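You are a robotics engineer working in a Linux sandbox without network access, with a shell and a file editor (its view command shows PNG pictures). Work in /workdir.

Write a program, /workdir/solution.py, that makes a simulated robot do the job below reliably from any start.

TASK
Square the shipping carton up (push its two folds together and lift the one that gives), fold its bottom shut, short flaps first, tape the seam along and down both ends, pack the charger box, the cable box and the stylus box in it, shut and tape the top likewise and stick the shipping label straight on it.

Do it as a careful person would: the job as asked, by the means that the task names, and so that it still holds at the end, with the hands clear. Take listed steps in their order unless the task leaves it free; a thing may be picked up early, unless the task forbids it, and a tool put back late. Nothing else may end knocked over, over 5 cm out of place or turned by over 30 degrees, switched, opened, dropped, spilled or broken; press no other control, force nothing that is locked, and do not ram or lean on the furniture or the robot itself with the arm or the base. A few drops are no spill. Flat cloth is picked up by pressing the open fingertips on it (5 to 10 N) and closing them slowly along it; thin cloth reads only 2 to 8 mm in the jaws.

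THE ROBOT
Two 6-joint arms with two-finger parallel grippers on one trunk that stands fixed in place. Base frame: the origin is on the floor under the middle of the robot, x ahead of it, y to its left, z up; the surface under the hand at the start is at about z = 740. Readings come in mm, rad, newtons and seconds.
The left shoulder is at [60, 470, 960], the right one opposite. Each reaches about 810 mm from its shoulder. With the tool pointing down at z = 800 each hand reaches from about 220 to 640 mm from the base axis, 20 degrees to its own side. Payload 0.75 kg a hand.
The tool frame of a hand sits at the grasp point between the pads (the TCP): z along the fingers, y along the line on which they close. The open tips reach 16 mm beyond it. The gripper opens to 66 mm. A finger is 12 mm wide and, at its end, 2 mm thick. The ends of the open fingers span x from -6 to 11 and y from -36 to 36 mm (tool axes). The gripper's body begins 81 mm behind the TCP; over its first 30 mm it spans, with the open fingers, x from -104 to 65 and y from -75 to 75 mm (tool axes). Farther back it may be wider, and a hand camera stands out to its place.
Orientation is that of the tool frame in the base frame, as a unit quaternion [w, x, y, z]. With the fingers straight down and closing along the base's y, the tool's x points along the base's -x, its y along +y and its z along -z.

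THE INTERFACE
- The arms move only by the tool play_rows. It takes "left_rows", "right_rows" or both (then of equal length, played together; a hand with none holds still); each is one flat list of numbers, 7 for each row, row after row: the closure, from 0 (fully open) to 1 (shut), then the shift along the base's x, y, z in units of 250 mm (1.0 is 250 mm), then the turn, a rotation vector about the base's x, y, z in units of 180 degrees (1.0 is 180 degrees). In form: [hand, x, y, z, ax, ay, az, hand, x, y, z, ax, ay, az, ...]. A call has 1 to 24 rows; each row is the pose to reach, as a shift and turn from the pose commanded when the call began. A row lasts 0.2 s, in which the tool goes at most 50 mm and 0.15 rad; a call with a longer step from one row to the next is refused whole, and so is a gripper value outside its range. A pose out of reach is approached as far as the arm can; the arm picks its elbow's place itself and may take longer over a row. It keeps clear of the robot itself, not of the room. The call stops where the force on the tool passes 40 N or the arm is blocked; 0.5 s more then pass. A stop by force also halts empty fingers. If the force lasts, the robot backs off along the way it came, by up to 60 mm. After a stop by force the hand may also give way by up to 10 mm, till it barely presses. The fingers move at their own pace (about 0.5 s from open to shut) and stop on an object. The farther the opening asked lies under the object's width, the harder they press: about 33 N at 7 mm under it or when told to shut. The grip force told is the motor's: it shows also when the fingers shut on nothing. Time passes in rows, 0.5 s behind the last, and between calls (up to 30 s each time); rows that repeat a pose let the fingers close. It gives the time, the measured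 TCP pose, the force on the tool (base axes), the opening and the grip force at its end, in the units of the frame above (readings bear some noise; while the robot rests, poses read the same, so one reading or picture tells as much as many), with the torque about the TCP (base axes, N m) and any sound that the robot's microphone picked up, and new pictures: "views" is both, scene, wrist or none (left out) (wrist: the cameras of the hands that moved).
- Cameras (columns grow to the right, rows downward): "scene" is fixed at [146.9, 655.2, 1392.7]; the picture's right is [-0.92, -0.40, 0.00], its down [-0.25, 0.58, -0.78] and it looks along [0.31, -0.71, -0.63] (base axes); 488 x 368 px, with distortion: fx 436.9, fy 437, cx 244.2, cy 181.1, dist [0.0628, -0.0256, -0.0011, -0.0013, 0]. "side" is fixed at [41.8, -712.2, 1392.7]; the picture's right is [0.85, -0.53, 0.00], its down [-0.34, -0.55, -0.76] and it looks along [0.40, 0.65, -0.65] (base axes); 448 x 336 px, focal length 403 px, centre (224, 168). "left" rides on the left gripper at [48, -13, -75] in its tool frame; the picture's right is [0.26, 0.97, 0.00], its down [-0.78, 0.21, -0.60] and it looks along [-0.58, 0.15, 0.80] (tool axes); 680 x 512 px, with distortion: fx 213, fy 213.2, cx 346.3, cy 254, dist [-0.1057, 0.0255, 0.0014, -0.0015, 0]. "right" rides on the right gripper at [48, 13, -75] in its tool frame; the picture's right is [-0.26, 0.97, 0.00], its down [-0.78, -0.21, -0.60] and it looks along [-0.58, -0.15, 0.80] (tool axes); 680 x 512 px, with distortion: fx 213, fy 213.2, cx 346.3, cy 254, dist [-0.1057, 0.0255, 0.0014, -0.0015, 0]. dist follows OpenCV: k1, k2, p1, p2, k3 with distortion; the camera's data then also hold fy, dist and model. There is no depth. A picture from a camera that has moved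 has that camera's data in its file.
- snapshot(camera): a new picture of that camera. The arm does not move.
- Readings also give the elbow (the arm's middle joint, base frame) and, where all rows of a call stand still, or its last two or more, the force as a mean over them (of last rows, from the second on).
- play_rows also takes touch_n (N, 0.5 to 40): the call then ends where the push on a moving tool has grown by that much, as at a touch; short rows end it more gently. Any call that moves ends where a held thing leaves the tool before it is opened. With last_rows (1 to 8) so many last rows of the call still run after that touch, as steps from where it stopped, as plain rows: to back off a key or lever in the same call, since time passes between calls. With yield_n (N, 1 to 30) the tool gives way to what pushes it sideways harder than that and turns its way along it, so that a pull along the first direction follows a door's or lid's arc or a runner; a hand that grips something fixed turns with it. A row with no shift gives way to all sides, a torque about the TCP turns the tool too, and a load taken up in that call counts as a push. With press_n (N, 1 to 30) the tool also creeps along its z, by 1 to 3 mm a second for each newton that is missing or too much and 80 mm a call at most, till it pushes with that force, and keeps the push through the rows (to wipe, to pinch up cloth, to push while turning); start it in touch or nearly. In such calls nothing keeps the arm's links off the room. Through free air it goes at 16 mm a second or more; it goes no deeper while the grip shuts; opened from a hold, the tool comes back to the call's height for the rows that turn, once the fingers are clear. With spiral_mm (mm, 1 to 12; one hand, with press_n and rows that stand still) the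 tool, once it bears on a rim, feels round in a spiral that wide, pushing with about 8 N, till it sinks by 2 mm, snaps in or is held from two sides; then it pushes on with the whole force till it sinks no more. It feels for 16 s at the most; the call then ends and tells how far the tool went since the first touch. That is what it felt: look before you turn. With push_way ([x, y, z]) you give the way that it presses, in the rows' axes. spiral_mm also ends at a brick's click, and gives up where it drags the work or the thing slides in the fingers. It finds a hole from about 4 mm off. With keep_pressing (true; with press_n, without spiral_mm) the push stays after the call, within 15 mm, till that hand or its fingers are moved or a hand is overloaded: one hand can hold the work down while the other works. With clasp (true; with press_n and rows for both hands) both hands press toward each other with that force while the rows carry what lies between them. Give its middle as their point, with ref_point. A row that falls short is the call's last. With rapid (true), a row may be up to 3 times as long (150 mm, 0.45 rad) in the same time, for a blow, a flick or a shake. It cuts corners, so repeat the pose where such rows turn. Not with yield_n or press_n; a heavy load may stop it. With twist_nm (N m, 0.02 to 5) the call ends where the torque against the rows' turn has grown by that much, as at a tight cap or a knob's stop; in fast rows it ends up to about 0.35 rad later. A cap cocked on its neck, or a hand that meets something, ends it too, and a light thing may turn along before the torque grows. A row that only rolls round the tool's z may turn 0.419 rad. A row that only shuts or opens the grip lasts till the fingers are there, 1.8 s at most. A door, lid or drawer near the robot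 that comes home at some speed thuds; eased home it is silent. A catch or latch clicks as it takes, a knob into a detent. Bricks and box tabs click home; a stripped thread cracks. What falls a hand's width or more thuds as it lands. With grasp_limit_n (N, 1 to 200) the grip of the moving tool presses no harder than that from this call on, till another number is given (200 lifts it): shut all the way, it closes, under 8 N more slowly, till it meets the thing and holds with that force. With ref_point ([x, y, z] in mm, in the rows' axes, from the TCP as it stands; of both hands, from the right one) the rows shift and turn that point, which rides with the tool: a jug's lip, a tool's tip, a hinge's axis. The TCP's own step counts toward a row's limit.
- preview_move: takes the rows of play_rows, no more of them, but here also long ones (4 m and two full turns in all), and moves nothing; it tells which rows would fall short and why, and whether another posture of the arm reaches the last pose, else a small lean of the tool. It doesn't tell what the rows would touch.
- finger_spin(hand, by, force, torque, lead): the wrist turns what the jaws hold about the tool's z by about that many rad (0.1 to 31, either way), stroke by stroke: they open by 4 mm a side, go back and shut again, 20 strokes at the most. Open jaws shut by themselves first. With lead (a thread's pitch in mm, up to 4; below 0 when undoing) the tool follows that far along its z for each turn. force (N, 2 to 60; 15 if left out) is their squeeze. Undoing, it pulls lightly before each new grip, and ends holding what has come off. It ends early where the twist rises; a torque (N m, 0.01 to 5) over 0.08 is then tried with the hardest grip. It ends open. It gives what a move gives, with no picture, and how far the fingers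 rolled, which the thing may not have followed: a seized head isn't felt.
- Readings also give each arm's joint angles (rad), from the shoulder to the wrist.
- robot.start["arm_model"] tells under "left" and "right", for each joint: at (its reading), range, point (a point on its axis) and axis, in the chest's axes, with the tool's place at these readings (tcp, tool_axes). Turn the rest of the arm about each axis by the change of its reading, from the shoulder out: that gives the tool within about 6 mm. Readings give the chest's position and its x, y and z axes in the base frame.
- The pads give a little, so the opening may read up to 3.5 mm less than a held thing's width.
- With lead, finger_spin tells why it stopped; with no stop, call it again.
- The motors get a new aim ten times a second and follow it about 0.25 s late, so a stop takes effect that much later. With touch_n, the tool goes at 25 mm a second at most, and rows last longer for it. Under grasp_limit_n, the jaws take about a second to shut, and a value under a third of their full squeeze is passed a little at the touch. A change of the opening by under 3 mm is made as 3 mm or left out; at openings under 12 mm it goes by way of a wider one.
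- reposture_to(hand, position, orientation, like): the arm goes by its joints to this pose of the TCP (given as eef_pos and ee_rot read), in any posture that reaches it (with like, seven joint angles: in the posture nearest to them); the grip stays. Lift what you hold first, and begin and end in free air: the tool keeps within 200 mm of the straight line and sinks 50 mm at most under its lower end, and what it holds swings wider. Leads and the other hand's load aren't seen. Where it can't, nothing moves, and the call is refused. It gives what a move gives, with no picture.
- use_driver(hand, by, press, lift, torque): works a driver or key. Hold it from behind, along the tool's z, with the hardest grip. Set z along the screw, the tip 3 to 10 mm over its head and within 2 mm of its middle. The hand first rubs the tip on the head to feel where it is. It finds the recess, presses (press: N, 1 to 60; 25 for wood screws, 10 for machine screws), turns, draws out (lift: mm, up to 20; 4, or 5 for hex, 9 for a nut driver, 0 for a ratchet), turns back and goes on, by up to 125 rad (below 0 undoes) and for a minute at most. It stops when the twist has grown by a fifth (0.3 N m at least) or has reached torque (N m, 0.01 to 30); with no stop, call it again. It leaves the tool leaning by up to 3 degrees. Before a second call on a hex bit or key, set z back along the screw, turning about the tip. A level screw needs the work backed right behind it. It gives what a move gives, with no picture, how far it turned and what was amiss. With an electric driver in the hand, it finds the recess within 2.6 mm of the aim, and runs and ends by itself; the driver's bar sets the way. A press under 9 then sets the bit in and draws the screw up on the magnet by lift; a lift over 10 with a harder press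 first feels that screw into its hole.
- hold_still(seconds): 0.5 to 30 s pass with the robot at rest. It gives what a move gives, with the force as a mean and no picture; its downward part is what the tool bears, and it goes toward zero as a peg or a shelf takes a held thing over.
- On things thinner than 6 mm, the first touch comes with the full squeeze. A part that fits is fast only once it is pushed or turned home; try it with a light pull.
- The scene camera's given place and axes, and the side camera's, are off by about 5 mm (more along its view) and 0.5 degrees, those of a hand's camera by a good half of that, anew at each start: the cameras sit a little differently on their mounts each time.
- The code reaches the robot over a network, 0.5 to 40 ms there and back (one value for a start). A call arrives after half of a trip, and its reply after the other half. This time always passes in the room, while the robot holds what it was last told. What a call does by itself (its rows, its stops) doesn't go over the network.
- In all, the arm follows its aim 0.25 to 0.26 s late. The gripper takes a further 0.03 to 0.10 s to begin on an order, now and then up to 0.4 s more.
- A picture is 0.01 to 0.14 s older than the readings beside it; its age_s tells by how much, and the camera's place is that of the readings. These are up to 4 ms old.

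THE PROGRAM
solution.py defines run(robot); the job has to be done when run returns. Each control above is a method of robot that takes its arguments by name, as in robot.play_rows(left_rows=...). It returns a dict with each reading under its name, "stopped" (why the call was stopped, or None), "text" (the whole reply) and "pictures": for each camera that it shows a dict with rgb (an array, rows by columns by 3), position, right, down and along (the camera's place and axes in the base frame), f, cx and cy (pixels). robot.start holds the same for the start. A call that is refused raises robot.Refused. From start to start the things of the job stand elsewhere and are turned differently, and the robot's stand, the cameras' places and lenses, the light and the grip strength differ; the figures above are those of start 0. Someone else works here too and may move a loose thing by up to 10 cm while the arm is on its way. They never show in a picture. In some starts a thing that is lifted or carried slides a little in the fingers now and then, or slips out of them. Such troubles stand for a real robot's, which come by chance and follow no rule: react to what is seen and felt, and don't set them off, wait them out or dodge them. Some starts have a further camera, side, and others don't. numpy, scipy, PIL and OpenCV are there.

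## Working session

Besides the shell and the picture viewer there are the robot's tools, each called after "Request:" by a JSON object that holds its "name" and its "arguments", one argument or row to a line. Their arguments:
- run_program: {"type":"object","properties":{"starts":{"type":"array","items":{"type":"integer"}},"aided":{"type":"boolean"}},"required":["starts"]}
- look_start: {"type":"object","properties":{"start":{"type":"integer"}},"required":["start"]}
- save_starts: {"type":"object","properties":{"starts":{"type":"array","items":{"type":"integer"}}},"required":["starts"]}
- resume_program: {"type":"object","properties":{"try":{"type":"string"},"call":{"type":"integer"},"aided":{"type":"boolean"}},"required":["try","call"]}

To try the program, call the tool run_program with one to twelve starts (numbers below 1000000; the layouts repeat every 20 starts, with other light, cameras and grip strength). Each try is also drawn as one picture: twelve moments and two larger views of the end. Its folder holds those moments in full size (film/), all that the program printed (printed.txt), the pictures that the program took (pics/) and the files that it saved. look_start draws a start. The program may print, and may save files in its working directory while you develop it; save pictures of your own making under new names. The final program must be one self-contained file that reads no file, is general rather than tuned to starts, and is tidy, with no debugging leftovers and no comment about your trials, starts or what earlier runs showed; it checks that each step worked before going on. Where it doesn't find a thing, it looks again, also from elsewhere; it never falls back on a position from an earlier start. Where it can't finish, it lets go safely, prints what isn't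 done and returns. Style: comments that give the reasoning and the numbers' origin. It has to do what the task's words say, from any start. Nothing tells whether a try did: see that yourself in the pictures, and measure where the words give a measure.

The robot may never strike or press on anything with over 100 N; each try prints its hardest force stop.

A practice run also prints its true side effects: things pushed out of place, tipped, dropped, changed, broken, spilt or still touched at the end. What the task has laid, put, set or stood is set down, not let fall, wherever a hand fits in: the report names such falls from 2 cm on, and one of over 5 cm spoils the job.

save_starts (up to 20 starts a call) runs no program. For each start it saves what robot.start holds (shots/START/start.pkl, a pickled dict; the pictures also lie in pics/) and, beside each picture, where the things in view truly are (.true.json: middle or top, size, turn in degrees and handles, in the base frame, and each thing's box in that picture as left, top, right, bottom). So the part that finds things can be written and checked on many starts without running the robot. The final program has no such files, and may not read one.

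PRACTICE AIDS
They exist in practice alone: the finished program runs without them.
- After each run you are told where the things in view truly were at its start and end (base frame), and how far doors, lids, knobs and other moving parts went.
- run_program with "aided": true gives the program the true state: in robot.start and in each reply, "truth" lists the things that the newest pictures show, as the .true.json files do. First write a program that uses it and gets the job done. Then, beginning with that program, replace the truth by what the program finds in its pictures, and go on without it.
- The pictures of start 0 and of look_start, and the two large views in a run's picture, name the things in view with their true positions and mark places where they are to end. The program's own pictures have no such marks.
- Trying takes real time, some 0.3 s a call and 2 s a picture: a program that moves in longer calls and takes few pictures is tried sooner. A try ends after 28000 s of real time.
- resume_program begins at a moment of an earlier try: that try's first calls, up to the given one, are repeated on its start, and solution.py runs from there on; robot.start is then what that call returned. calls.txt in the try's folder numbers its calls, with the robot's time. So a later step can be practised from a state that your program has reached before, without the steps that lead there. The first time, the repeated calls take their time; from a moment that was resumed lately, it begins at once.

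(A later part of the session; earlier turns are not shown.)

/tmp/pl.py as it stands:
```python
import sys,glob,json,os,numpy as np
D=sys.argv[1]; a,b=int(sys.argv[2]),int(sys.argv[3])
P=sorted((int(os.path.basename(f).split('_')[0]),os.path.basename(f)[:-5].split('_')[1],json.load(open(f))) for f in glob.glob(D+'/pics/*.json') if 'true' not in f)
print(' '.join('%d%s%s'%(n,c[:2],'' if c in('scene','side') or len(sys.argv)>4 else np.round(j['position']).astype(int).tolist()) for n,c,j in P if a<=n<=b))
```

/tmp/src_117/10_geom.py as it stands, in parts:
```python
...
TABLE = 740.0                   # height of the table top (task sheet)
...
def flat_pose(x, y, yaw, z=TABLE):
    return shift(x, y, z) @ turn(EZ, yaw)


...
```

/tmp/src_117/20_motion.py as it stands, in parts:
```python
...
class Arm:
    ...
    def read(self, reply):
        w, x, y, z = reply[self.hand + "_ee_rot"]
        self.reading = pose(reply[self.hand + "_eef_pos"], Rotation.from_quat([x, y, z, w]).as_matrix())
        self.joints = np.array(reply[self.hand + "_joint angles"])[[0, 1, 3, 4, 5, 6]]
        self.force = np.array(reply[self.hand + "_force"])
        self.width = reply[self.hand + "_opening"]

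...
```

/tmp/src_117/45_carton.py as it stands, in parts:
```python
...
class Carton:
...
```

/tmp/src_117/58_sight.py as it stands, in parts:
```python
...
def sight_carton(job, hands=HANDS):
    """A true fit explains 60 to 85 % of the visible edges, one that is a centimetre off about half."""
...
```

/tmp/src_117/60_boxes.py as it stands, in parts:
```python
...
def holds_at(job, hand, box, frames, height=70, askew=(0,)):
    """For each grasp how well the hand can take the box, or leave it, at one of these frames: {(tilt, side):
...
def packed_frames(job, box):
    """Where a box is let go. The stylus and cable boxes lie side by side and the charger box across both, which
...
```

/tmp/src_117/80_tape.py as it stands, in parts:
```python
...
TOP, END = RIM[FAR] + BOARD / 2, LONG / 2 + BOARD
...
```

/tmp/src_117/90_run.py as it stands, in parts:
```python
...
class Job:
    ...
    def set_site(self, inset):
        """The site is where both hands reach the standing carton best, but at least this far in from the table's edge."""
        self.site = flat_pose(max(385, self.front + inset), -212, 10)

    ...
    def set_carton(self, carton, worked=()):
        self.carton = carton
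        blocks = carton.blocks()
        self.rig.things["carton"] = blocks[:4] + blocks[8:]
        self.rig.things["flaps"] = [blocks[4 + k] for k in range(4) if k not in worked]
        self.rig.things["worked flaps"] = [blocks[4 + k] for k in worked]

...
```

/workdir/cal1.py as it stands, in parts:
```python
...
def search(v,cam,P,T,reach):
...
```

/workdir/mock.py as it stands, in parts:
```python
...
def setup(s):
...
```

```bash
cd /workdir && cat mock.py; cat src/20_motion.py
```

```text
"offline kinematic dry run: python3 mock.py [layouts]"
import glob,pickle,json,sys,time,io,contextlib,traceback
src=''.join(open(f).read() for f in sorted(glob.glob('/workdir/src/*.py')))
src=src.replace('if before > 360:','if True:').replace('if 4 < before - apart() < 10:','if True:').replace('arm.width < 12','False')
open('/tmp/mocksrc.py','w').write(src); exec(compile(src,'/tmp/mocksrc.py','exec'))
np.set_printoptions(precision=1,suppress=True,linewidth=200)
def things(s): return pickle.load(open('/workdir/layouts.pkl','rb'))[s]
class Bot:
    n=0; Refused=KeyError
    def hold_still(s,**k): pass
def send(self,commands,rest=0,**o):
    self.robot.n+=1
    for h in commands:
        a=self.arms[h]; a.joints=a.q; a.reading=forward(h,a.q); a.width=a.opening
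        r=self.room(h,a.q,('carton','flaps','worked flaps','table','gun','label','feeder',*BOXES))
        if r<WORST[0]: B=a.balls(a.q)[:-2]; WORST[:]=r,h,['%s:%d'%(f.name,f.lineno) for f in traceback.extract_stack() if f.name[0]!='<'][:-4][-3:]+[n for n,b in self.things.items() if b and abs(clearance(B,b)-r)<.01]
    self.reply={'stopped':None,'heard':'rip snap'}; return True
def reposture(self,h,q):
    a=self.arms[h]; a.joints=a.q=q; a.reading=forward(h,q); return True
Rig.send=send; Rig.reposture=reposture; Rig.settle=lambda *a,**k:None
WORST=[99]
nop=lambda *a,**k:None
st=cs=watch_gun=watch_label=look_round=look=record=nop
def sight_gun(job): return True
def fit_held_label(v,p): return np.eye(4),1
def sight_stuck_label(job):
    sight_carton(job); return None if 'label' in job.rig.things else inv(job.carton.frame)@over_carton(job,0,0)
def tp(T,n): t=T[n]; return flat_pose(t['centre'][0],t['centre'][1],t['yaw'],t['centre'][2])
def sight_box(*a): return True
def find_box(job,box): job.put_inside(box)
shade=nop
def sight_flat(job): park(job.rig,'left'); gaze(job.rig,'right',job.flat[:3,3],(0,20),(80,),330,(0,180))
def sight_carton(job,hands=HANDS): carton_views(job,hands); job.doubts=[]
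def tape_gaps(job,v):
    if not job.carton.taped: job.m=0
    if job.m==1: job.m=2; return vec(50,60)
    return vec(*([-50,60],0,[-50,-60],[])[job.m])
_ls=lay_strip
def lay_strip(job,m): _ls(job,m or os.environ.get("LOW")); job.m+=1
def sight_hold(job):
    l=LEAN-8*job.carton.turned+DL; set_hold(job,inv(raised(np.eye(4),90,l))@turn(EY,90,(150,0,-29)))
def sight_label_end(*a): return True
def sight_label(job):
    gaze(job.rig,'left',job.label[:3,3],(-20,-50),(65,),170,(0,180,90,-90))
import os; DL=float(os.environ.get("DL",0))
EDGES=[(249,444),(189,348),(198,396),(288,390),(198,396),(243,387),(291,300),(198,300),(186,393),(177,342),(249,348),(174,396),(243,339),(200,350),(192,495),(177,345),(294,300),(294,291),(291,396),(189,393)]
def setup(s):
    T=things(s); R=Bot(); R.start=pickle.load(open(f'/workdir/shots/{s}/start.pkl','rb')); g=Rig(R); job=Job(g)
    F=tp(T,'shipping carton')@turn(EZ,90)@shift(0,-74,0); F[2,3]=TABLE; job.lay_flat(F)
    for b in job.boxes.values(): job.put(b,tp(T,b.name))
    job.put_gun(tp(T,'red tape gun')@shift(0,2,0)); job.gun_place=job.gun; job.put_label(tp(T,'shipping label')@turn(EZ,90))
    F=tp(T,'leaflet'); F[2,3]=TABLE; job.put_leaflet(F)
    job.front,job.left_edge=EDGES[s]
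    for h in HANDS: park(g,h)
    return job
if __name__=='__main__':
  for s in map(int,sys.argv[1:]) if sys.argv[1:] else range(20):
    out=io.StringIO(); t=time.time(); msg='ok'; name='setup'; W=[]
    with contextlib.redirect_stdout(out):
        try:
            job=setup(s)
            for name,f in STEPS[1:]:
                WORST[:]=[99]; print('==',name); f(job)
                if WORST[0]<8: W.append('%s %.0f %s %s'%(name,*WORST))
        except Exception as e: msg='%s: %r in %s'%(name,e,[f.name for f in traceback.extract_tb(e.__traceback__)][1:]); traceback.print_exc(file=sys.stdout)
    open('/tmp/mock%d.txt'%s,'w').write(out.getvalue())
    print(s,'%.0fs'%(time.time()-t),msg,W,flush=True)
def why(g,hand,run,ignore=()):
    a=g.arms[hand]; P=[run[0]]+densify({hand:run},25,.15)[hand]; out=[]
    for flip in (False,True):
        path=a.trace(P,a.solve(P[0],flip)); S=np.minimum(path-LIMITS[:,0],LIMITS[:,1]-path); i,j=np.unravel_index(S.argmin(),S.shape)
        G={n:[clearance(a.balls(q)[:-2],b) for q in path] for n,b in g.things.items() if b and n not in ignore}; n=min(G,key=lambda n:min(G[n]))
        out.append((min(S.min()*100,min(G[n])),'j%d %.2f@%d w%.2f %s %.0f@%d/%d'%(j,S.min(),i,np.abs(path[:,4]).min(),n,min(G[n]),np.argmin(G[n]),len(path))))
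    return max(out)


# ----------------------------------------------------------------------- arms
# The readings come from the motors. What truly holds differs from them by a fixed offset in each
# joint and a shift of the arm's foot, and the hand's camera sits a little off its place. All poses
# in the task's steps are true ones; Arm converts.

ROW_UNITS = vec(250, 250, 250, np.pi, np.pi, np.pi)
STICTION = vec(3, 10, 7.5, 4, 4, 3) / 1000       # rad that each joint trails its command, measured
SAG = vec(0, 67, 15, 85, 85, 0) / 1e6            # rad for each mm of lever, measured
NO_LOAD = np.zeros((0, 4))


class Arm:
    def __init__(self, hand):
        self.hand = hand
        self.error = np.zeros(15)     # joint offsets (6), shift of the foot (3), camera mount (6)
        self.friction = STICTION
        self.opening = 66.0
        self.load = NO_LOAD           # balls round what the hand holds, in the tool frame

    def read(self, reply):
        w, x, y, z = reply[self.hand + "_ee_rot"]
        self.reading = pose(reply[self.hand + "_eef_pos"], Rotation.from_quat([x, y, z, w]).as_matrix())
        self.joints = np.array(reply[self.hand + "_joint angles"])[[0, 1, 3, 4, 5, 6]]
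        self.force = np.array(reply[self.hand + "_force"])
        self.width = reply[self.hand + "_opening"]

    def forget(self):
        """At the start and after a stop the rows count from the command that holds the arm where it is."""
        self.q, self.way = self.joints, np.zeros(6)
        self.sent = self.command(self.q)

    def true(self, q, error=None):
        error = self.error if error is None else error
        return moved(forward(self.hand, q + error[:6]), error[6:9])

    @property
    def tool(self):
        """Where the tool truly is."""
        return self.true(self.joints) @ inv(forward(self.hand, self.joints)) @ self.reading

    @property
    def goal(self):
        """Where the tool was last told to be."""
        return self.true(self.q)

    def solve(self, tool, flip):
        return inverse(self.hand, moved(tool, -self.error[6:9]), flip) - self.error[:6]

    def trace(self, poses, q):
        """Joint angles along the poses, going on from q; angles run on past their limits."""
        path = []
        for tool in poses:
            both = [self.solve(tool, flip) for flip in (False, True)]
            both = [q + wrap(b - q, 2 * np.pi) for b in both]
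            q = min(both, key=lambda b: np.abs(b - q).sum())
            path.append(q)

    def command(self, q, blocked=False, trim=0):
        """The pose to ask for so that the joints, which trail and sag, come to q; blocked ones do not turn."""
        if not blocked:
            self.way = np.clip(self.way + (q - self.q) / 0.002, -1, 1)
        self.q = q
        # Sag and the shoulder's friction grow with the lever (mm) of the weight beyond each joint.
        tool, axes, points = chain(self.hand, q)
        middles = np.tile((points[3] + tool[:3, 3]) / 2, (6, 1))
        middles[1] = 0.35 * points[2] + 0.4 * points[3] + 0.25 * tool[:3, 3]
        lever = (np.cross(middles - points, -EZ) * axes).sum(1)
        self.friction = STICTION + vec(0, 23e-6, 0, 0, 0, 0) * np.abs(lever)
        return forward(self.hand, q + self.way * self.friction - SAG * lever + trim)

    def balls(self, q, opening=None):
        """Balls (x, y, z, radius) that cover the arm, its hand and its load."""
        half = (self.opening if opening is None else opening) / 2
        tool, _, points = chain(self.hand, q + self.error[:6])
        fingers = [(x, s * (half + y), z, r) for s in (-1, 1) for x, y, z, r in FINGER]
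        local = np.vstack([fingers, BODY, (48, 13 * SIDE[self.hand], -80, 21), self.load])
        links = [points[3] + s * (points[2] - points[3]) for s in np.linspace(0, 1, 7)] + [(points[1] + points[2]) / 2]
        centres = np.vstack([at(tool, local[:, :3]), links]) + self.error[6:9]
        return np.c_[centres, np.r_[local[:, 3], 40, 40, 42, 42, 42, 45, 55, 55]]


# The gripper as balls in the tool frame, from the task sheet and from the hands' views of each other.
FINGER = [(2, 1, 12, 4), (3, 3, 0, 7), (5, 7, -18, 12), (8, 12, -42, 20), (6, 14, -68, 22)]
BODY = [(-5, y, -100, 26) for y in (-56, -28, 0, 28, 56)] + [
    (-55, 0, -108, 28), (-82, 0, -108, 27), (0, 0, -135, 40), (0, 0, -170, 40)]


def block(frame, size, centre=(0, 0, 0)):
    """An obstacle: the inverse of its pose and half its size."""
    return inv(frame @ pose(centre)), np.asarray(size, float) / 2


def clearance(balls, blocks, others=None):
    """The least gap between the balls and the blocks or the other balls."""
    frames, halves = np.array([b[0] for b in blocks]), np.array([b[1] for b in blocks])
    out = np.abs(balls[:, :3] @ frames[:, :3, :3].transpose(0, 2, 1) + frames[:, None, :3, 3]) - halves[:, None]
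    gaps = np.linalg.norm(np.maximum(out, 0), axis=2) + np.minimum(out.max(2), 0) - balls[:, 3]
    if others is None:
        return gaps.min()
    apart = np.linalg.norm(balls[:, None, :3] - others[:, :3], axis=2) - balls[:, 3:] - others[:, 3]
    return min(gaps.min(), apart.min())


def slack(path):
    """How far the joints stay from their limits, in rad."""
    return min((path - LIMITS[:, 0]).min(), (LIMITS[:, 1] - path).min())


def densify(waypoints, mm, rad):
    """Straight lines through the waypoints ({hand: poses}) in steps that all hands take together."""
    lists = list(waypoints.values())
    out = [[] for _ in lists]
    for i in range(1, len(lists[0])):
        steps = int(max(max(np.divide(gap(w[i - 1], w[i]), (mm, rad))) for w in lists)) + 1
        for rows, w in zip(out, lists):
            rows += [blend(w[i - 1], w[i], (k + 1) / steps) for k in range(steps)]
    return dict(zip(waypoints, out))


def between(a, b, rad):
    steps = int(np.abs((b - a) * (2, 2, 1.5, 1, 1, 0.7)).max() / rad) + 1
    return [a + (b - a) * (k + 1) / steps for k in range(steps)]


def find_way(start, goal, free):
    """Joint waypoints from start to goal by two random trees that grow together (RRT-Connect)."""
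    def open_line(a, b):
        return all(free(q) for q in between(a, b, 0.05))

    if open_line(start, goal):
        return [start, goal]
    random = np.random.default_rng(0)
    trees = [[[start]], [[goal]]]
    for round_ in range(1500):
        spread = vec(0.4, 0.5, 0.5, 0.6, 0.6, 0.6) * (0.5 + round_ / 150)
        target = start + (goal - start) * random.uniform(-0.1, 1.1) + random.normal(size=6) * spread
        target = np.clip(target, LIMITS[:, 0] + 0.1, LIMITS[:, 1] - 0.1)
        ends = []
        for tree in trees[::1 if round_ % 2 else -1]:
            branch = min(tree, key=lambda b: np.abs(b[-1] - target).sum())
            reached = list(itertools.takewhile(free, between(branch[-1], target, 0.05)))
            if not reached:
                break
            tree.append(branch + [reached[-1]])
            ends.append(reached[-1])
            target = reached[-1]
        if len(ends) == 2 and np.allclose(*ends):
            way = trees[0][-1] + trees[1][-1][-2::-1]
            way = [start] + [q for a, b in zip(way, way[1:]) for q in between(a, b, 0.3)]
            short = [0]
            while short[-1] < len(way) - 1:
                short.append(next((k for k in range(len(way) - 1, short[-1] + 1, -1)
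                                   if open_line(way[short[-1]], way[k])), short[-1] + 1))
            return [way[k] for k in short]
    raise Failed("no free way for the arm")


class Rig:
    """Both arms, and the things that they have to keep clear of."""

    def __init__(self, robot):
        self.robot = robot
        self.arms = {hand: Arm(hand) for hand in HANDS}
        self.fixed = {name: View(picture).camera for name, picture in robot.start["pictures"].items() if name not in HANDS}
        self.take(robot.start)
        for arm in self.arms.values():
            arm.forget()
        # The robot's platform has its top at z = 833 and its front at x = 175; commands lead the hand by up to 9 mm.
        self.things = {"table": [block(shift(400, 0, TABLE - 100), (3000, 3000, 200))],
                       "robot": [block(shift(0, 0, 815), (368, 1240, 40))]
                       + [block(pose(shoulder(h)), (190, 190, 200), (0, 0, -60)) for h in HANDS]}

    def take(self, reply):
        self.reply = reply
        for arm in self.arms.values():
            arm.read(reply)

    def other(self, hand):
        return self.arms[HANDS[hand == "left"]]

    def blocks(self, ignore=()):
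        return [b for name, group in self.things.items() if name not in ignore for b in group]

    def room(self, hand, q, ignore=(), opening=None):
        """The gap between this arm at q and all else."""
        arm, other = self.arms[hand], self.other(hand)
        room = clearance(arm.balls(q, opening)[:-2], self.blocks(ignore), None if "arm" in ignore else other.balls(other.q))
        if room < 30:
            # The robot keeps clear of its own body by its readings, errors and all.
            as_read = arm.balls(q - arm.error[:6], opening)[:-2] - np.r_[arm.error[6:9], 0]
            room = min(room, clearance(as_read, self.things["robot"]))
        return room

    def play(self, paths, rest=0, blocked=False, **options):
        """Run joint paths of equal length. False if the robot stopped on the way."""
        return self.send({hand: [self.arms[hand].command(q, blocked) for q in paths[hand]] for hand in paths}, rest, **options)

    def send(self, commands, rest=0, **options):
        arms = [self.arms[hand] for hand in commands]
        rows = densify({arm.hand: [arm.sent] + commands[arm.hand] for arm in arms}, 48, 0.145)
        rows = {hand: poses + poses[-1:] * rest for hand, poses in rows.items()}
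        for first in range(0, len(rows[arms[0].hand]), 24):
            part = {a.hand + "_rows": [float(x) for t in rows[a.hand][first:first + 24]
                                       for x in (1 - a.opening / 66, *offset(a.sent, t) / ROW_UNITS)] for a in arms}
            self.take(self.robot.play_rows(**part, **options))
            if self.reply["stopped"]:
                for arm in self.arms.values():
                    arm.forget()
                return False
            if "out of reach" in self.reply["text"]:
                # The call has ended at a pose that is not told; a move to where it is makes it known.
                for arm in arms:
                    arm.forget()
                    with contextlib.suppress(self.robot.Refused):
                        self.reposture(arm.hand, arm.joints)
                return False
            for arm in arms:
                arm.sent = rows[arm.hand][first:first + 24][-1]
        return True

    def line(self, waypoints, speed=100, rest=0, **options):
        """Straight lines through true poses ({hand: pose or poses}), at about this speed in mm/s."""
        waypoints = {hand: [self.arms[hand].goal] + list(np.reshape(w, (-1, 4, 4))) for hand, w in waypoints.items()}
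        paths = {hand: self.arms[hand].trace(poses, self.arms[hand].q)
                 for hand, poses in densify(waypoints, speed / 5, min(speed / 1200, 0.12)).items()}
        if min(slack(path) for path in paths.values()) < -0.01:
            raise Failed("a move lies out of the arm's reach")
        while not self.play(paths, rest, **options):
            # Card that comes free from between open jaws stops a call too, but is no loss: the line goes on from there.
            hand = next((h for h in paths if "(%s hand): the held thing left" % h in str(self.reply["stopped"])), None)
            if not hand or self.arms[hand].opening == 0 or len(paths[hand]) == 1:
                return False
            done = min(np.abs(paths[hand] - self.arms[hand].joints).sum(1).argmin() + 1, len(paths[hand]) - 1)
            paths = {h: path[done:] for h, path in paths.items()}
        return True

    def settle(self, *hands, within=1.5, tries=3):
        """Take out what the joints still lack; only for hands that touch nothing."""
        for _ in range(tries):
            commands = {}
            for arm in (a for a in map(self.arms.get, hands) if gap(a.tool, a.goal)[0] > within):
                # Friction swallows small reversals, so a joint that went too far backs off and comes the same way again.
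                q, lack = arm.q, arm.q - arm.trace([arm.tool], arm.q)[0]
                again = (np.abs(lack) > 0.001) & (lack * arm.way < np.abs(lack))
                back = arm.command(q - np.where(arm.way < 0, -0.005, 0.005) * again, trim=lack)
                commands[arm.hand] = [back] * 3 + [arm.command(q, trim=lack)]
            if not commands or not self.send(commands):
                return
            # Rows are relative, so counting from the plain command keeps the correction for later moves.
            for arm in map(self.arms.get, commands):
                arm.sent = arm.command(arm.q)

    def insist(self, *hands):
        """Ask once more for what soft joints under load have not given."""
        arms = [self.arms[hand] for hand in hands]
        self.move({a.hand: moved(a.goal, np.clip(a.goal[:3, 3] - a.tool[:3, 3], -18, 18)) for a in arms}, 60)

    def grip(self, openings, rest=0, **options):
        for hand, opening in openings.items():
            self.arms[hand].opening = opening
        return self.play({hand: [self.arms[hand].q] for hand in openings}, rest, **options)

    def rate(self, hand, poses, ignore=(), opening=None, enough=15):
        """The better wrist posture for a run of poses: (merit, first joint angles, least gap)."""
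        arm = self.arms[hand]
        poses = [poses[0]] + densify({hand: poses}, 25, 0.15)[hand]
        best = (-np.inf, None, -np.inf)
        for flip in (False, True):
            path = arm.trace(poses, arm.solve(poses[0], flip))
            spare = slack(path)
            if spare < 0.03 or np.abs(path[:, 4]).min() < 0.12:
                continue
            gap_ = min(self.room(hand, q, ignore, opening) for q in path)
            # A straight wrist swings round fast, so it costs merit, as do joints near their ends.
            swing = np.abs(np.diff(path[:, 3])).max(initial=0)
            merit = (min(gap_, enough) + 30 * min(spare, 0.25) - 60 * max(swing - 0.25, 0)
                     - 0.5 * np.abs(path[0] - arm.q).sum() - 2 * max(np.abs(path[:, 3]).max() - 1.6, 0))
            best = max(best, (merit, path[0], gap_), key=lambda b: b[0])
        return best

    def best(self, hand, runs, ignore=(), opening=None, enough=15):
        """Of several runs of poses the best one's number, its first joint angles and its least gap."""
        rated = [self.rate(hand, run, ignore, opening, enough) for run in runs]
        k = max(range(len(runs)), key=lambda k: rated[k][0])
        return k, rated[k][1], rated[k][2]

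    def approach(self, hand, runs, ignore=(), least=0, opening=None):
        """Go to where the best of the runs begins; gives its number."""
        k, q, gap_ = self.best(hand, runs, ignore, opening)
        print("   approach", hand, k, "of", len(runs), "gap %.0f" % gap_, q)
        if gap_ < least:
            raise Failed("the %s hand has no room" % hand)
        self.travel(hand, q)
        self.settle(hand)
        return k

    def move(self, waypoints, speed=100, rest=0, **options):
        """A line that nothing should stop."""
        if not self.line(waypoints, speed, rest, **options):
            raise Failed("a move was stopped (%s)" % (self.reply["stopped"] or "out of reach"))

    def travel(self, hand, goal, ignore=(), margin=30):
        """Go to joint angles, or to a pose, round all that is known to stand in the way."""
        arm = self.arms[hand]
        if np.ndim(goal) == 2:
            goal = self.rate(hand, [goal], ignore)[1]
            if goal is None:
                raise Failed("a place lies out of the arm's reach")
        if np.abs(goal - arm.q).max() < 0.01:
            return
        ends = [(arm.true(q), self.room(hand, q, ignore)) for q in (arm.q, goal)]

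        def free(q):
            # The margin narrows toward an end that is itself close to something.
            tool = arm.true(q)
            need = min(margin, *(gap_ - 2 + 0.15 * gap(tool, end)[0] for end, gap_ in ends))
            return self.room(hand, q, ignore) >= need

        way = find_way(arm.q, goal, free)
        path = [q for a, b in zip(way, way[1:]) for q in between(a, b, 0.11)]
        straight = ndimage.binary_dilation([abs(q[4]) < 0.15 for q in path])
        for by_joints, run in itertools.groupby(zip(straight, path), key=lambda s: s[0]):
            run = [q for _, q in run]
            if not (self.pass_straight(hand, run) if by_joints else self.play({hand: run})):
                raise Failed("the %s arm did not get through" % hand)
        # A move by the joints leaves the command unknown by up to 15 mm.
        if straight.any():
            self.settle(hand, within=4)

    def pass_straight(self, hand, path):
        """Poses do not tell the wrist which way to bend on from straight, so there it goes by its joints:
        in stages that are short enough to keep to the path, and for the robot to accept them."""
        if len(path) <= 6:
            with contextlib.suppress(self.robot.Refused):
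                return self.reposture(hand, path[-1])
        half = len(path) // 2
        return half > 0 and self.pass_straight(hand, path[:half]) and self.pass_straight(hand, path[half:])

    def reposture(self, hand, q):
        arm, tool = self.arms[hand], forward(hand, q)
        x, y, z, w = Rotation.from_matrix(tool[:3, :3]).as_quat()
        self.take(self.robot.reposture_to(hand=hand, position=tool[:3, 3].tolist(), orientation=[w, x, y, z],
                                          like=np.insert(q, 2, 0).tolist()))
        for stopped in self.arms.values() if self.reply["stopped"] else [arm]:
            stopped.forget()
        arm.sent = arm.reading
        return not self.reply["stopped"]
```

```bash
cd /workdir && python3 /tmp/pl.py runs/118_start407 0 2000 s; cat strip.py; cat go
```

```text
0le 0ri 0sc 0si 4ri 6ri 10ri 16ri 22ri 26ri 32ri 35ri 39le 41le 45le 49le 52le 54le 57le 59sc 60si 62ri 64ri 67ri 72le 74le 76le 80sc 81si 85le 91le 106ri 111ri 128le 132le 147le 148ri 149sc 150si 159le 160ri 161sc 162si 167le 168ri 169sc 170si 185le 186ri 187sc 188si 218le 219ri 220sc 221si 242le 243ri 244sc 245si 264le 265ri 266sc 267si 281le 282ri 283sc 284si 297le 298ri 299sc 300si 313le 314ri 315sc 316si 344le 345ri 346sc 347si 350le 351ri 352sc 353si 360ri 362ri 371ri 378ri 380le 381ri 382sc 383si 391ri 393ri 395ri 398ri 403ri 405ri 407ri 410ri 427ri 431le 432ri 433sc 434si 452le 453ri 454sc 455si 471le 472ri 473sc 474si 481ri 484ri 493ri 495le 496ri 497sc 498si 507ri 509ri 511ri 513ri 516ri 521ri 523ri 525ri 543ri 546le 547ri 548sc 549si 557le 558ri 559sc 560si 582le 583ri 584sc 585si 599le 600ri 601sc 602si 612le 613ri 614sc 615si 618le 619ri 620sc 621si 625le 629le 642le 643ri 644sc 645si 649ri 653ri 667ri 669le 670ri 671sc 672si 684le 685ri 686sc 687si 691le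 694le 708le 709ri 710sc 711si 715ri 720ri 733ri 735le 736ri 737sc 738si 744le 747le 748ri 749sc 750si 759le 762le 763ri 764sc 765si 771le 774le 775ri 776sc 777si 785le 788le 789ri 790sc 791si 800le 803le 804ri 805sc 806si 815le 818le 819ri 820sc 821si 827le 828ri 829sc 830si 832le 833ri 834sc 835si 847le 848ri 849sc 850si 856le 857ri 858sc 859si 861le 862ri 863sc 864si 870le 871ri 872sc 873si 875le 876ri 877sc 878si 892le 893ri 894sc 895si 901le 902ri 903sc 904si 906le 907ri 908sc 909si 915le 916ri 917sc 918si 920le 921ri 922sc 923si 938le 939ri 940sc 941si 947le 948ri 949sc 950si 952le 953ri 954sc 955si
"strip.py OUT RUN n... : left/right views of the carton at these left-picture numbers"
import sys; src=open('/workdir/sheet.py').read(); exec(src[:src.index('rows=[]')])
D=sys.argv[2]; N=list(map(int,sys.argv[3:]))
cv2.imwrite(sys.argv[1],np.vstack([np.hstack([crop(D,n+k,c,(390,-212,850),170,200) for n in N]) for k,c in enumerate(('left','right'))]))
#!/bin/bash
# go LAST [state.pkl] : build the pipeline (steps < LAST) with the logging harness (real perception)
cd /workdir
{ cat src/*.py exp/h.py exp/go.py exp/chk.py $MORE; echo "LAST=$1"; python3 -c "
import sys
print('STATE=',repr(open(sys.argv[1],'rb').read()) if len(sys.argv)>1 else None)" $2; } > solution.py
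python3 -m py_compile solution.py && rm -rf __pycache__
```

```bash
cd /workdir && python3 strip.py v/a.png runs/118_start407 599 612 669 735 827 952; cat > /tmp/t1.py <<'E'
import sys; sys.argv=sys.argv[:1]
s=open('/workdir/mock.py').read().replace("__name__=='__main__'","False"); exec(s)
with contextlib.redirect_stdout(io.StringIO()): job=setup(7)
job.set_site(98)
for fl in ([-17,0,-24,0],[-17,0,-24,10],[-17,0,-24,15],[-17,0,-24,20],[-17,0,-24,24],[-17,0,-24,30],[-17,0,-24,40],[-17,15,-24,0],[-17,30,-24,0],[-12,0,-24,0],[-12,0,-12,0],[-17,0,-17,0],[-17,0,-17,15],[-25,0,-25,24],[-25,0,-25,30]):
    c=Carton(flat_pose(385,-219,11,TABLE+TOP),-1.5); c.flaps[1]=90; c.flaps[0]=fl; job.set_carton(c)
    print(fl,[{k:round(v[0]) for k,v in holds_at(job,'right',b,packed_frames(job,b),200).items()} for b in job.boxes.values()])
E
python3 /tmp/t1.py
```

```text
[-17, 0, -24, 0] [{(0, 1): 5, (0, -1): 5, (10, -1): 5, (-10, 1): 5, (20, -1): 4, (-20, 1): 4}, {(0, 1): 5, (0, -1): 5, (10, -1): 7, (-10, 1): 7, (20, -1): 6, (-20, 1): 6}, {(10, -1): 14, (-10, 1): 14}]
[-17, 0, -24, 10] [{(0, 1): 5, (0, -1): 5, (10, -1): 5, (-10, 1): 5, (20, -1): 4, (-20, 1): 4}, {(0, 1): 5, (0, -1): 5, (10, -1): 7, (-10, 1): 7, (20, -1): 6, (-20, 1): 6}, {(10, -1): 14, (-10, 1): 14}]
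[-17, 0, -24, 15] [{(0, 1): 5, (0, -1): 5, (10, -1): 5, (-10, 1): 5, (20, -1): 4, (-20, 1): 4}, {(0, 1): 5, (0, -1): 5, (10, -1): 7, (-10, 1): 7, (20, -1): 6, (-20, 1): 6}, {(10, -1): 14, (-10, 1): 14}]
[-17, 0, -24, 20] [{(0, 1): 5, (0, -1): 5, (10, -1): 5, (-10, 1): 5, (20, -1): 4, (-20, 1): 4}, {(0, 1): 5, (0, -1): 5, (10, -1): 7, (-10, 1): 7, (20, -1): 6, (-20, 1): 6}, {(10, -1): 8, (-10, 1): 8}]
[-17, 0, -24, 24] [{(0, 1): 5, (0, -1): 5, (10, -1): 4, (-10, 1): 4, (20, -1): 4, (-20, 1): 4}, {(0, 1): 5, (0, -1): 5, (10, -1): 3, (-10, 1): 3, (20, -1): 6, (-20, 1): 6}, {(10, -1): 3, (-10, 1): 3}]
[-17, 0, -24, 30] [{(0, 1): 5, (0, -1): 5, (20, -1): 4, (-20, 1): 4}, {(0, 1): 5, (0, -1): 5, (20, -1): 6, (-20, 1): 6}, {}]
[-17, 0, -24, 40] [{(20, -1): 3, (-20, 1): 3}, {(20, -1): 3, (-20, 1): 3}, {}]
[-17, 15, -24, 0] [{(0, 1): 5, (0, -1): 5, (10, -1): 5, (-10, 1): 5, (20, -1): 4, (-20, 1): 4}, {(0, 1): 5, (0, -1): 5, (10, -1): 7, (-10, 1): 7, (20, -1): 6, (-20, 1): 6}, {(10, -1): 14, (-10, 1): 14}]
[-17, 30, -24, 0] [{(0, 1): 5, (0, -1): 5, (20, -1): 4, (-20, 1): 4}, {(0, 1): 5, (0, -1): 5, (20, -1): 6, (-20, 1): 6}, {}]
[-12, 0, -24, 0] [{(0, 1): 5, (0, -1): 5, (10, -1): 4, (-10, 1): 4, (20, -1): 3, (-20, 1): 3}, {(0, 1): 5, (0, -1): 5, (10, -1): 7, (-10, 1): 7, (20, -1): 6, (-20, 1): 6}, {(10, -1): 12, (-10, 1): 12}]
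[-12, 0, -12, 0] [{(0, 1): 4, (0, -1): 4, (10, -1): 4, (-10, 1): 4, (20, -1): 3, (-20, 1): 3}, {(0, 1): 5, (0, -1): 5, (10, -1): 4, (-10, 1): 4, (20, -1): 4, (-20, 1): 4}, {(10, -1): 7, (-10, 1): 7}]
[-17, 0, -17, 0] [{(0, 1): 5, (0, -1): 5, (10, -1): 5, (-10, 1): 5, (20, -1): 4, (-20, 1): 4}, {(0, 1): 5, (0, -1): 5, (10, -1): 6, (-10, 1): 6, (20, -1): 5, (-20, 1): 5}, {(10, -1): 10, (-10, 1): 10}]
[-17, 0, -17, 15] [{(0, 1): 5, (0, -1): 5, (10, -1): 5, (-10, 1): 5, (20, -1): 4, (-20, 1): 4}, {(0, 1): 5, (0, -1): 5, (10, -1): 6, (-10, 1): 6, (20, -1): 5, (-20, 1): 5}, {(10, -1): 10, (-10, 1): 10}]
[-25, 0, -25, 24] [{(0, 1): 5, (0, -1): 5, (10, -1): 4, (-10, 1): 4, (20, -1): 5, (-20, 1): 5}, {(0, 1): 5, (0, -1): 5, (10, -1): 3, (-10, 1): 3, (20, -1): 6, (-20, 1): 6}, {(0, 1): 4, (0, -1): 4, (10, -1): 3, (-10, 1): 3}]
[-25, 0, -25, 30] [{(0, 1): 5, (0, -1): 5, (20, -1): 5, (-20, 1): 5}, {(0, 1): 5, (0, -1): 5, (20, -1): 6, (-20, 1): 6}, {}]
```

View /workdir/v/a.png

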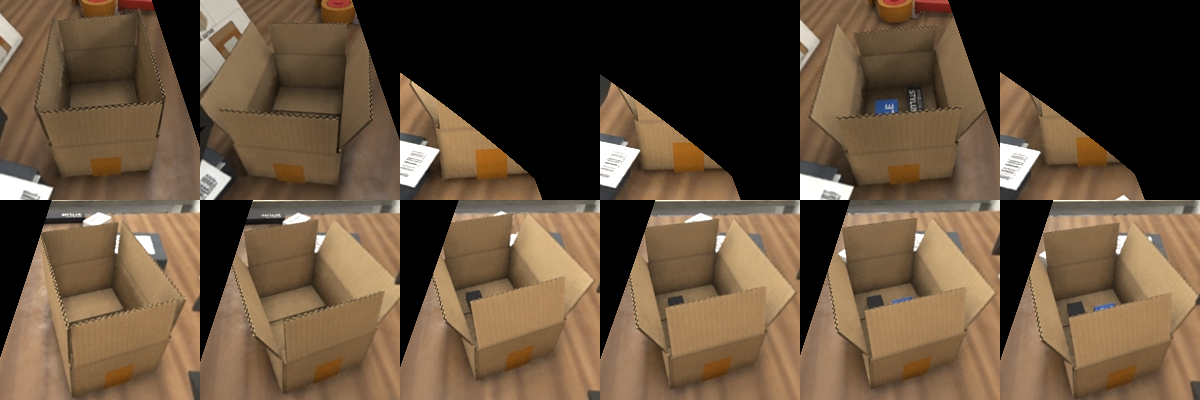

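```bash
cd /workdir && ls runs/*/out.txt | tail -5; f=$(grep -l "packing" runs/1[01]*/out.txt | tail -1); echo $f; grep -n -A14 "opening the top" $f | cut -c1-260 | head -40; cat src/58_sight.py | sed -n 1,200p
```

```text
runs/113_start219/out.txt
runs/114_start219/out.txt
runs/116_start311/out.txt
runs/116_start317/out.txt
runs/116_start331/out.txt
runs/110_start231/out.txt
289:== 6 opening the top
290-   approach left 3 of 8 gap 13 [1.1 0.8 0.9 0.3 0.9 2.7]
291-   approach right 4 of 6 gap 3 [ 0.8  0.5  1.2 -0.   1.4  0.7]
292-#668 pushed l e[20  4  5] F[10 -6  7] r e[-4  5  4] F[-21 -15   1] C [ 396 -208  792] [   0    0 -168] skew 2 [[-40, 9, -48, 0], [90, 91, 90, 93]] mf9
293-   carton share 0.86
294-#676 sight_carton [ 386. -206.  792.] y12 err [  -6    2    0    0    0 -179] skew 1 (2) [-22   2 -20  10] ([-21   9 -25   0])
295-   cpu 1 t 1182 saved at 676
296-== 7 packing
297-   carton share 0.87
298-#682 sight_carton [ 386. -206.  792.] y12 err [  -6    3    0    0    0 -179] skew 2 (2) [-22   2 -21  10] ([-21   9 -25   0])
299-   carry left stylus box (0, 1) 0 merits 15 11 [280. -20.]
300-   stylus box share 0.65
301-#686 sight_box err 4 -4 0.3 (160, 32, 22)
302-   stylus box share 0.83
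303-#689 sight_box err 9 -4 0.2 (160, 32, 22)


# ------------------------------------------------------------------- looking

def survey_views(rig, attempt=0):
    """Views of the whole table; each further attempt takes them from other places."""
    views = []
    for hand, spots in (("right", ((330, -270, 80), (620, -250, 55), (420, -590, 80))),
                        ("left", ((300, 40, 88), (520, 40, 65), (380, 300, 85)))):
        park(rig, HANDS[hand == "left"])
        for x, y, dip in spots:
            target = vec(x + (0, 40, -40)[attempt], y + (0, 90, -90)[attempt], TABLE)
            gaze(rig, hand, target, (0, 20 * SIDE[hand]), (dip,), 340 if dip > 60 else 420, (0, 180))
            views.append(look(rig, hand))
    park(rig, "left")
    return views + [look(rig, name) for name in rig.fixed]


def seek(job, name, spot, views=None):
    """Look over the table, again and again, till spot finds its thing in the views."""
    if not (views and spot(views)) and not any(spot(survey_views(job.rig, attempt)) for attempt in range(3)):
        raise Failed("the %s is not found" % name)


def table_top(job):
    return job.front, job.front + 600, -900, job.left_edge - 15


def survey(job):
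    rig = job.rig
    # Till the things are found, the arms keep above the low ones and away from the leaflet at the back.
    rig.things["unknown"] = [block(shift(400, 0, TABLE), (1000, 2000, 180)), block(shift(780, -200, TABLE), (500, 1200, 540))]
    flat, views = calibrate(rig)
    job.lay_flat(flat)
    views += survey_views(rig)
    shade(job, views)
    find_table(job, views)
    seek(job, "leaflet", lambda v: spot_leaflet(job, v), views)
    seek(job, "label", lambda v: spot_label(job, v, table_top(job)), views)
    seek_gun(job, views)
    job.gun_place = job.gun
    for box in job.boxes.values():
        seek(job, box.name, lambda v: spot_box(job, v, table_top(job), box, [box.size]), views)
    del rig.things["unknown"]


def sight_box(job, hand, box):
    """Is the box still under this hand? If so, its place is known more exactly."""
    return spot_box(job, [look(job.rig, hand)], around(box.frame, 110), box, [box.size])


def find_box(job, box):
    """A box that has fallen may lie on any face, and also in the carton."""
    if job.carton and job.carton.turned and shows_inside(job, box):
        return job.put_inside(box)
    length, width, height = BOXES[box.name]
    sizes = [(length, width, height), (length, height, width)] + [(width, height, length)] * (length < 100)
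    seek(job, box.name, lambda views: spot_box(job, views, table_top(job), box, sizes))


def sight_flat(job):
    rig = job.rig
    park(rig, "left")
    for reach, dip in ((130, 80), (250, 70), (250, 88)):
        gaze(rig, "right", job.flat[:3, 3], (0, 20), (dip,), 330, (0, 180))
        views = look_round(rig)
        shade(job, views, "carton")
        region = around(job.flat, reach)
        flat = find_flat(views[1], region[:2], region[2:], yaw_of(job.flat) + vec(-45, 46))
        flat, share = fit_lying(views, CARD, flat, lambda eye: flat_outline()[:10], (10, 6, 3))
        print('   flat share %.2f' % share)
        if share > 0.5:
            return job.lay_flat(flat)
    raise Failed("the flat carton is not found")


def carton_views(job, hands, distance=350):
    """Views from all cameras; these hands first turn theirs to the carton."""
    middle = at(job.carton.frame, (0, 0, 25))
    for hand in hands:
        gaze(job.rig, hand, middle, np.array((65, 80)) * SIDE[hand], (45,), distance)
    views = look_round(job.rig)
    shade(job, views, "carton", "flaps", "worked flaps")
    return views


def sight_carton(job, hands=HANDS):
    """A true fit explains 60 to 85 % of the visible edges, one that is a centimetre off about half."""
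    for distance, reach, least in ((350, 120, 0.58), (400, 270, 0.45)):
        views = carton_views(job, hands, distance)
        carton, share = measure_carton(views, job.carton, 36)
        if share < 0.68:
            wider = [measure_carton(views, guess, reach) for guess in [job.carton] + job.doubts]
            carton, share = surest([(carton, share)] + wider)
        print('   carton share %.2f' % share)
        if share > least:
            job.doubts = []
            job.set_carton(carton)
            return views
    raise Failed("the carton is not found")


def follow_carton(job):
    """In case the carton has been moved since both hands saw it. One alone sees it only to 8 mm and 3 degrees."""
    before = job.carton
    with contextlib.suppress(Failed):
        sight_carton(job, ["right"])
    print('   follow', gap(before.frame, job.carton.frame))
    if np.all(np.less(gap(before.frame, job.carton.frame), (8, 0.05))):
        job.set_carton(before)


def shows_inside(job, box):
    """Does the box's colour show in the carton, on a third of its narrow side at least?"""
    gaze(job.rig, "right", job.carton.frame[:3, 3], (0, 30), (80, 88), 230, (0, 180, 90, -90))
    view = look(job.rig, "right")
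    x, y = np.meshgrid(np.arange(-70, 71, CELL), np.arange(-105, 106, CELL))
    points = at(job.carton.frame, np.dstack([x, y, np.full(x.shape, 30 - RIM[LEFT])]))
    pixels = view.project(points)
    area = CELL ** 2 * (view.sees(pixels) & (view.like(BOX_COLOURS[box.name], pixels) > 0.5)).sum()
    print('   inside', box.name, area)
    return area > BOXES[box.name][0] * BOXES[box.name][2] / 3


def seek_gun(job, views=None):
    seek(job, "tape gun", lambda v: spot_gun(job, v, table_top(job)), views)


def sight_gun(job):
    """Does the gun still lie where it was thought to? One on its back may not show from so near."""
    before = job.gun
    if spot_gun(job, [look(job.rig, "right")], around(job.gun, 200)) or before[2, 2] < 0:
        return gap(before, job.gun)[0] < 25
    seek_gun(job)
    return False


def sight_hold(job):
    view, tool = look(job.rig, "right"), job.rig.arms["right"].tool
    view.free[:] = 1
    gun, share = fit_hold(view, tool @ job.hold)
    print('   hold share %.2f' % share)
    if share < 0.4:
        raise Failed("the tape gun is not in the hand")
    set_hold(job, inv(tool) @ gun)


def sight_label(job):
    gaze(job.rig, "left", job.label[:3, 3], (-20, -50), (65,), 170, (0, 180, 90, -90))
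    if not spot_label(job, [look(job.rig, "left")], around(job.label, 170)):
        seek(job, "label", lambda views: spot_label(job, views, table_top(job)))


def sight_label_end(job, least):
    """Is the label still before the left hand? The arm's errors change with its posture, so the side and
    the height at which it shows from here are the ones that count; its distance is not seen as well."""
    view = look(job.rig, "left")
    shade(job, [view], "label", "feeder")
    (along, aside, _, rise), share = fit_label_end(view, job.label)
    print('   label end', along, aside, rise, 'share %.2f' % share)
    if still_there := share > least and abs(along) < 17:
        job.put_label(job.label @ shift(0, aside, rise))
    return still_there


def sight_held_label(job):
    """How the label sits in the left hand, which holds it over the carton."""
    pinch = over_carton(job, *LAYING[0][:2])
    gaze(job.rig, "right", at(pinch, (40, 0, -30)), (90,), (60, 70), 170, (0, 180))
    slide, share = fit_held_label(look(job.rig, "right"), pinch)
    if share < 0.4:
        raise Failed("the label is not in the hand")
    return slide


def sight_stuck_label(job):
    """The label in the carton's frame; None if it is not on the carton."""
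    label, share = find_label(sight_carton(job), 2 * TOP, around(job.carton.frame, 150))
    print('   stuck label share %.2f' % share)
    return inv(job.carton.frame) @ label if share > 0.4 else None
```

```bash
cd /workdir && python3 - <<'E'
import glob,re
out=[]
for f in sorted(glob.glob('runs/*/out.txt')):
    t=open(f).read()
    m=re.search(r'== 7 packing.*?sight_carton[^\n]*?\[([-\d ]+)\] \(\[([-\d ]+)\]\)\n',t,re.S)
    if m: out.append((f.split('/')[1],m.group(1).split(),m.group(2).split()))
for o in out: print(o[0],' '.join(o[1]),'|',' '.join(o[2]))
E
```

```text
090_start4 -21 1 -22 9 | -22 0 -23 8
091_start25 -28 2 -18 10 | -20 9 -30 0
091_start27 -23 2 -18 8 | -20 6 -25 0
091_start28 -20 2 -23 8 | -25 8 -21 0
091_start33 -23 0 -19 9 | -22 7 -26 -1
092_start21 -24 1 -20 9 | -22 8 -24 0
092_start29 -23 2 -18 7 | -20 6 -23 0
092_start32 -19 2 -23 5 | -26 4 -21 0
092_start34 -22 1 -19 9 | -22 7 -24 0
093_start20 -22 1 -22 9 | -24 7 -24 0
093_start22 -23 2 -19 6 | -22 5 -25 0
093_start23 -21 1 -20 7 | -21 6 -22 0
093_start24 -22 1 -20 8 | -23 0 -22 7
093_start26 -18 3 -22 9 | -24 8 -21 0
093_start30 -21 1 -20 9 | -22 8 -23 0
093_start35 -22 0 -21 10 | -24 9 -23 -1
094_start24 -20 1 -21 10 | -23 8 -22 0
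094_start36 -19 1 -25 10 | -26 8 -20 0
094_start37 -20 0 -21 7 | -23 5 -22 0
094_start38 -20 1 -19 9 | -21 9 -22 0
100_start39 -23 0 -17 10 | -20 10 -26 -2
100_start45 -23 1 -20 8 | -22 8 -25 0
100_start47 -22 2 -20 10 | -22 8 -24 0
100_start48 -21 1 -20 9 | -23 8 -22 0
100_start51 -21 2 -22 8 | -24 8 -23 0
100_start53 -22 1 -21 11 | -23 9 -24 0
100_start55 -22 2 -20 5 | -23 5 -24 0
101_start60 -24 2 -19 8 | -21 8 -24 0
101_start61 -23 2 -22 6 | -23 5 -26 -1
101_start62 -29 1 -23 8 | -24 9 -31 -1
101_start63 -20 3 -25 11 | -26 10 -22 0
101_start66 -28 1 -20 1 | -23 1 -22 0
101_start69 -24 1 -19 9 | -22 9 -23 0
102_start64 -23 0 -18 12 | -20 11 -24 0
102_start66 -23 1 -20 4 | -22 4 -24 0
102_start70 -23 2 -18 10 | -21 9 -24 -2
102_start74 -20 2 -21 8 | -23 8 -22 0
102_start76 -28 1 -22 8 | -24 8 -30 0
102_start77 -26 0 -19 7 | -21 7 -24 0
110_start200 -21 2 -21 7 | -23 6 -23 0
110_start206 -23 2 -22 1 | -22 1 -24 0
110_start208 -23 1 -20 7 | -22 8 -24 0
110_start211 -22 3 -21 9 | -23 8 -23 0
110_start217 -19 1 -22 2 | -24 2 -21 0
110_start219 -23 1 -19 8 | -21 7 -25 -1
110_start231 -22 2 -21 10 | -21 9 -25 0
```

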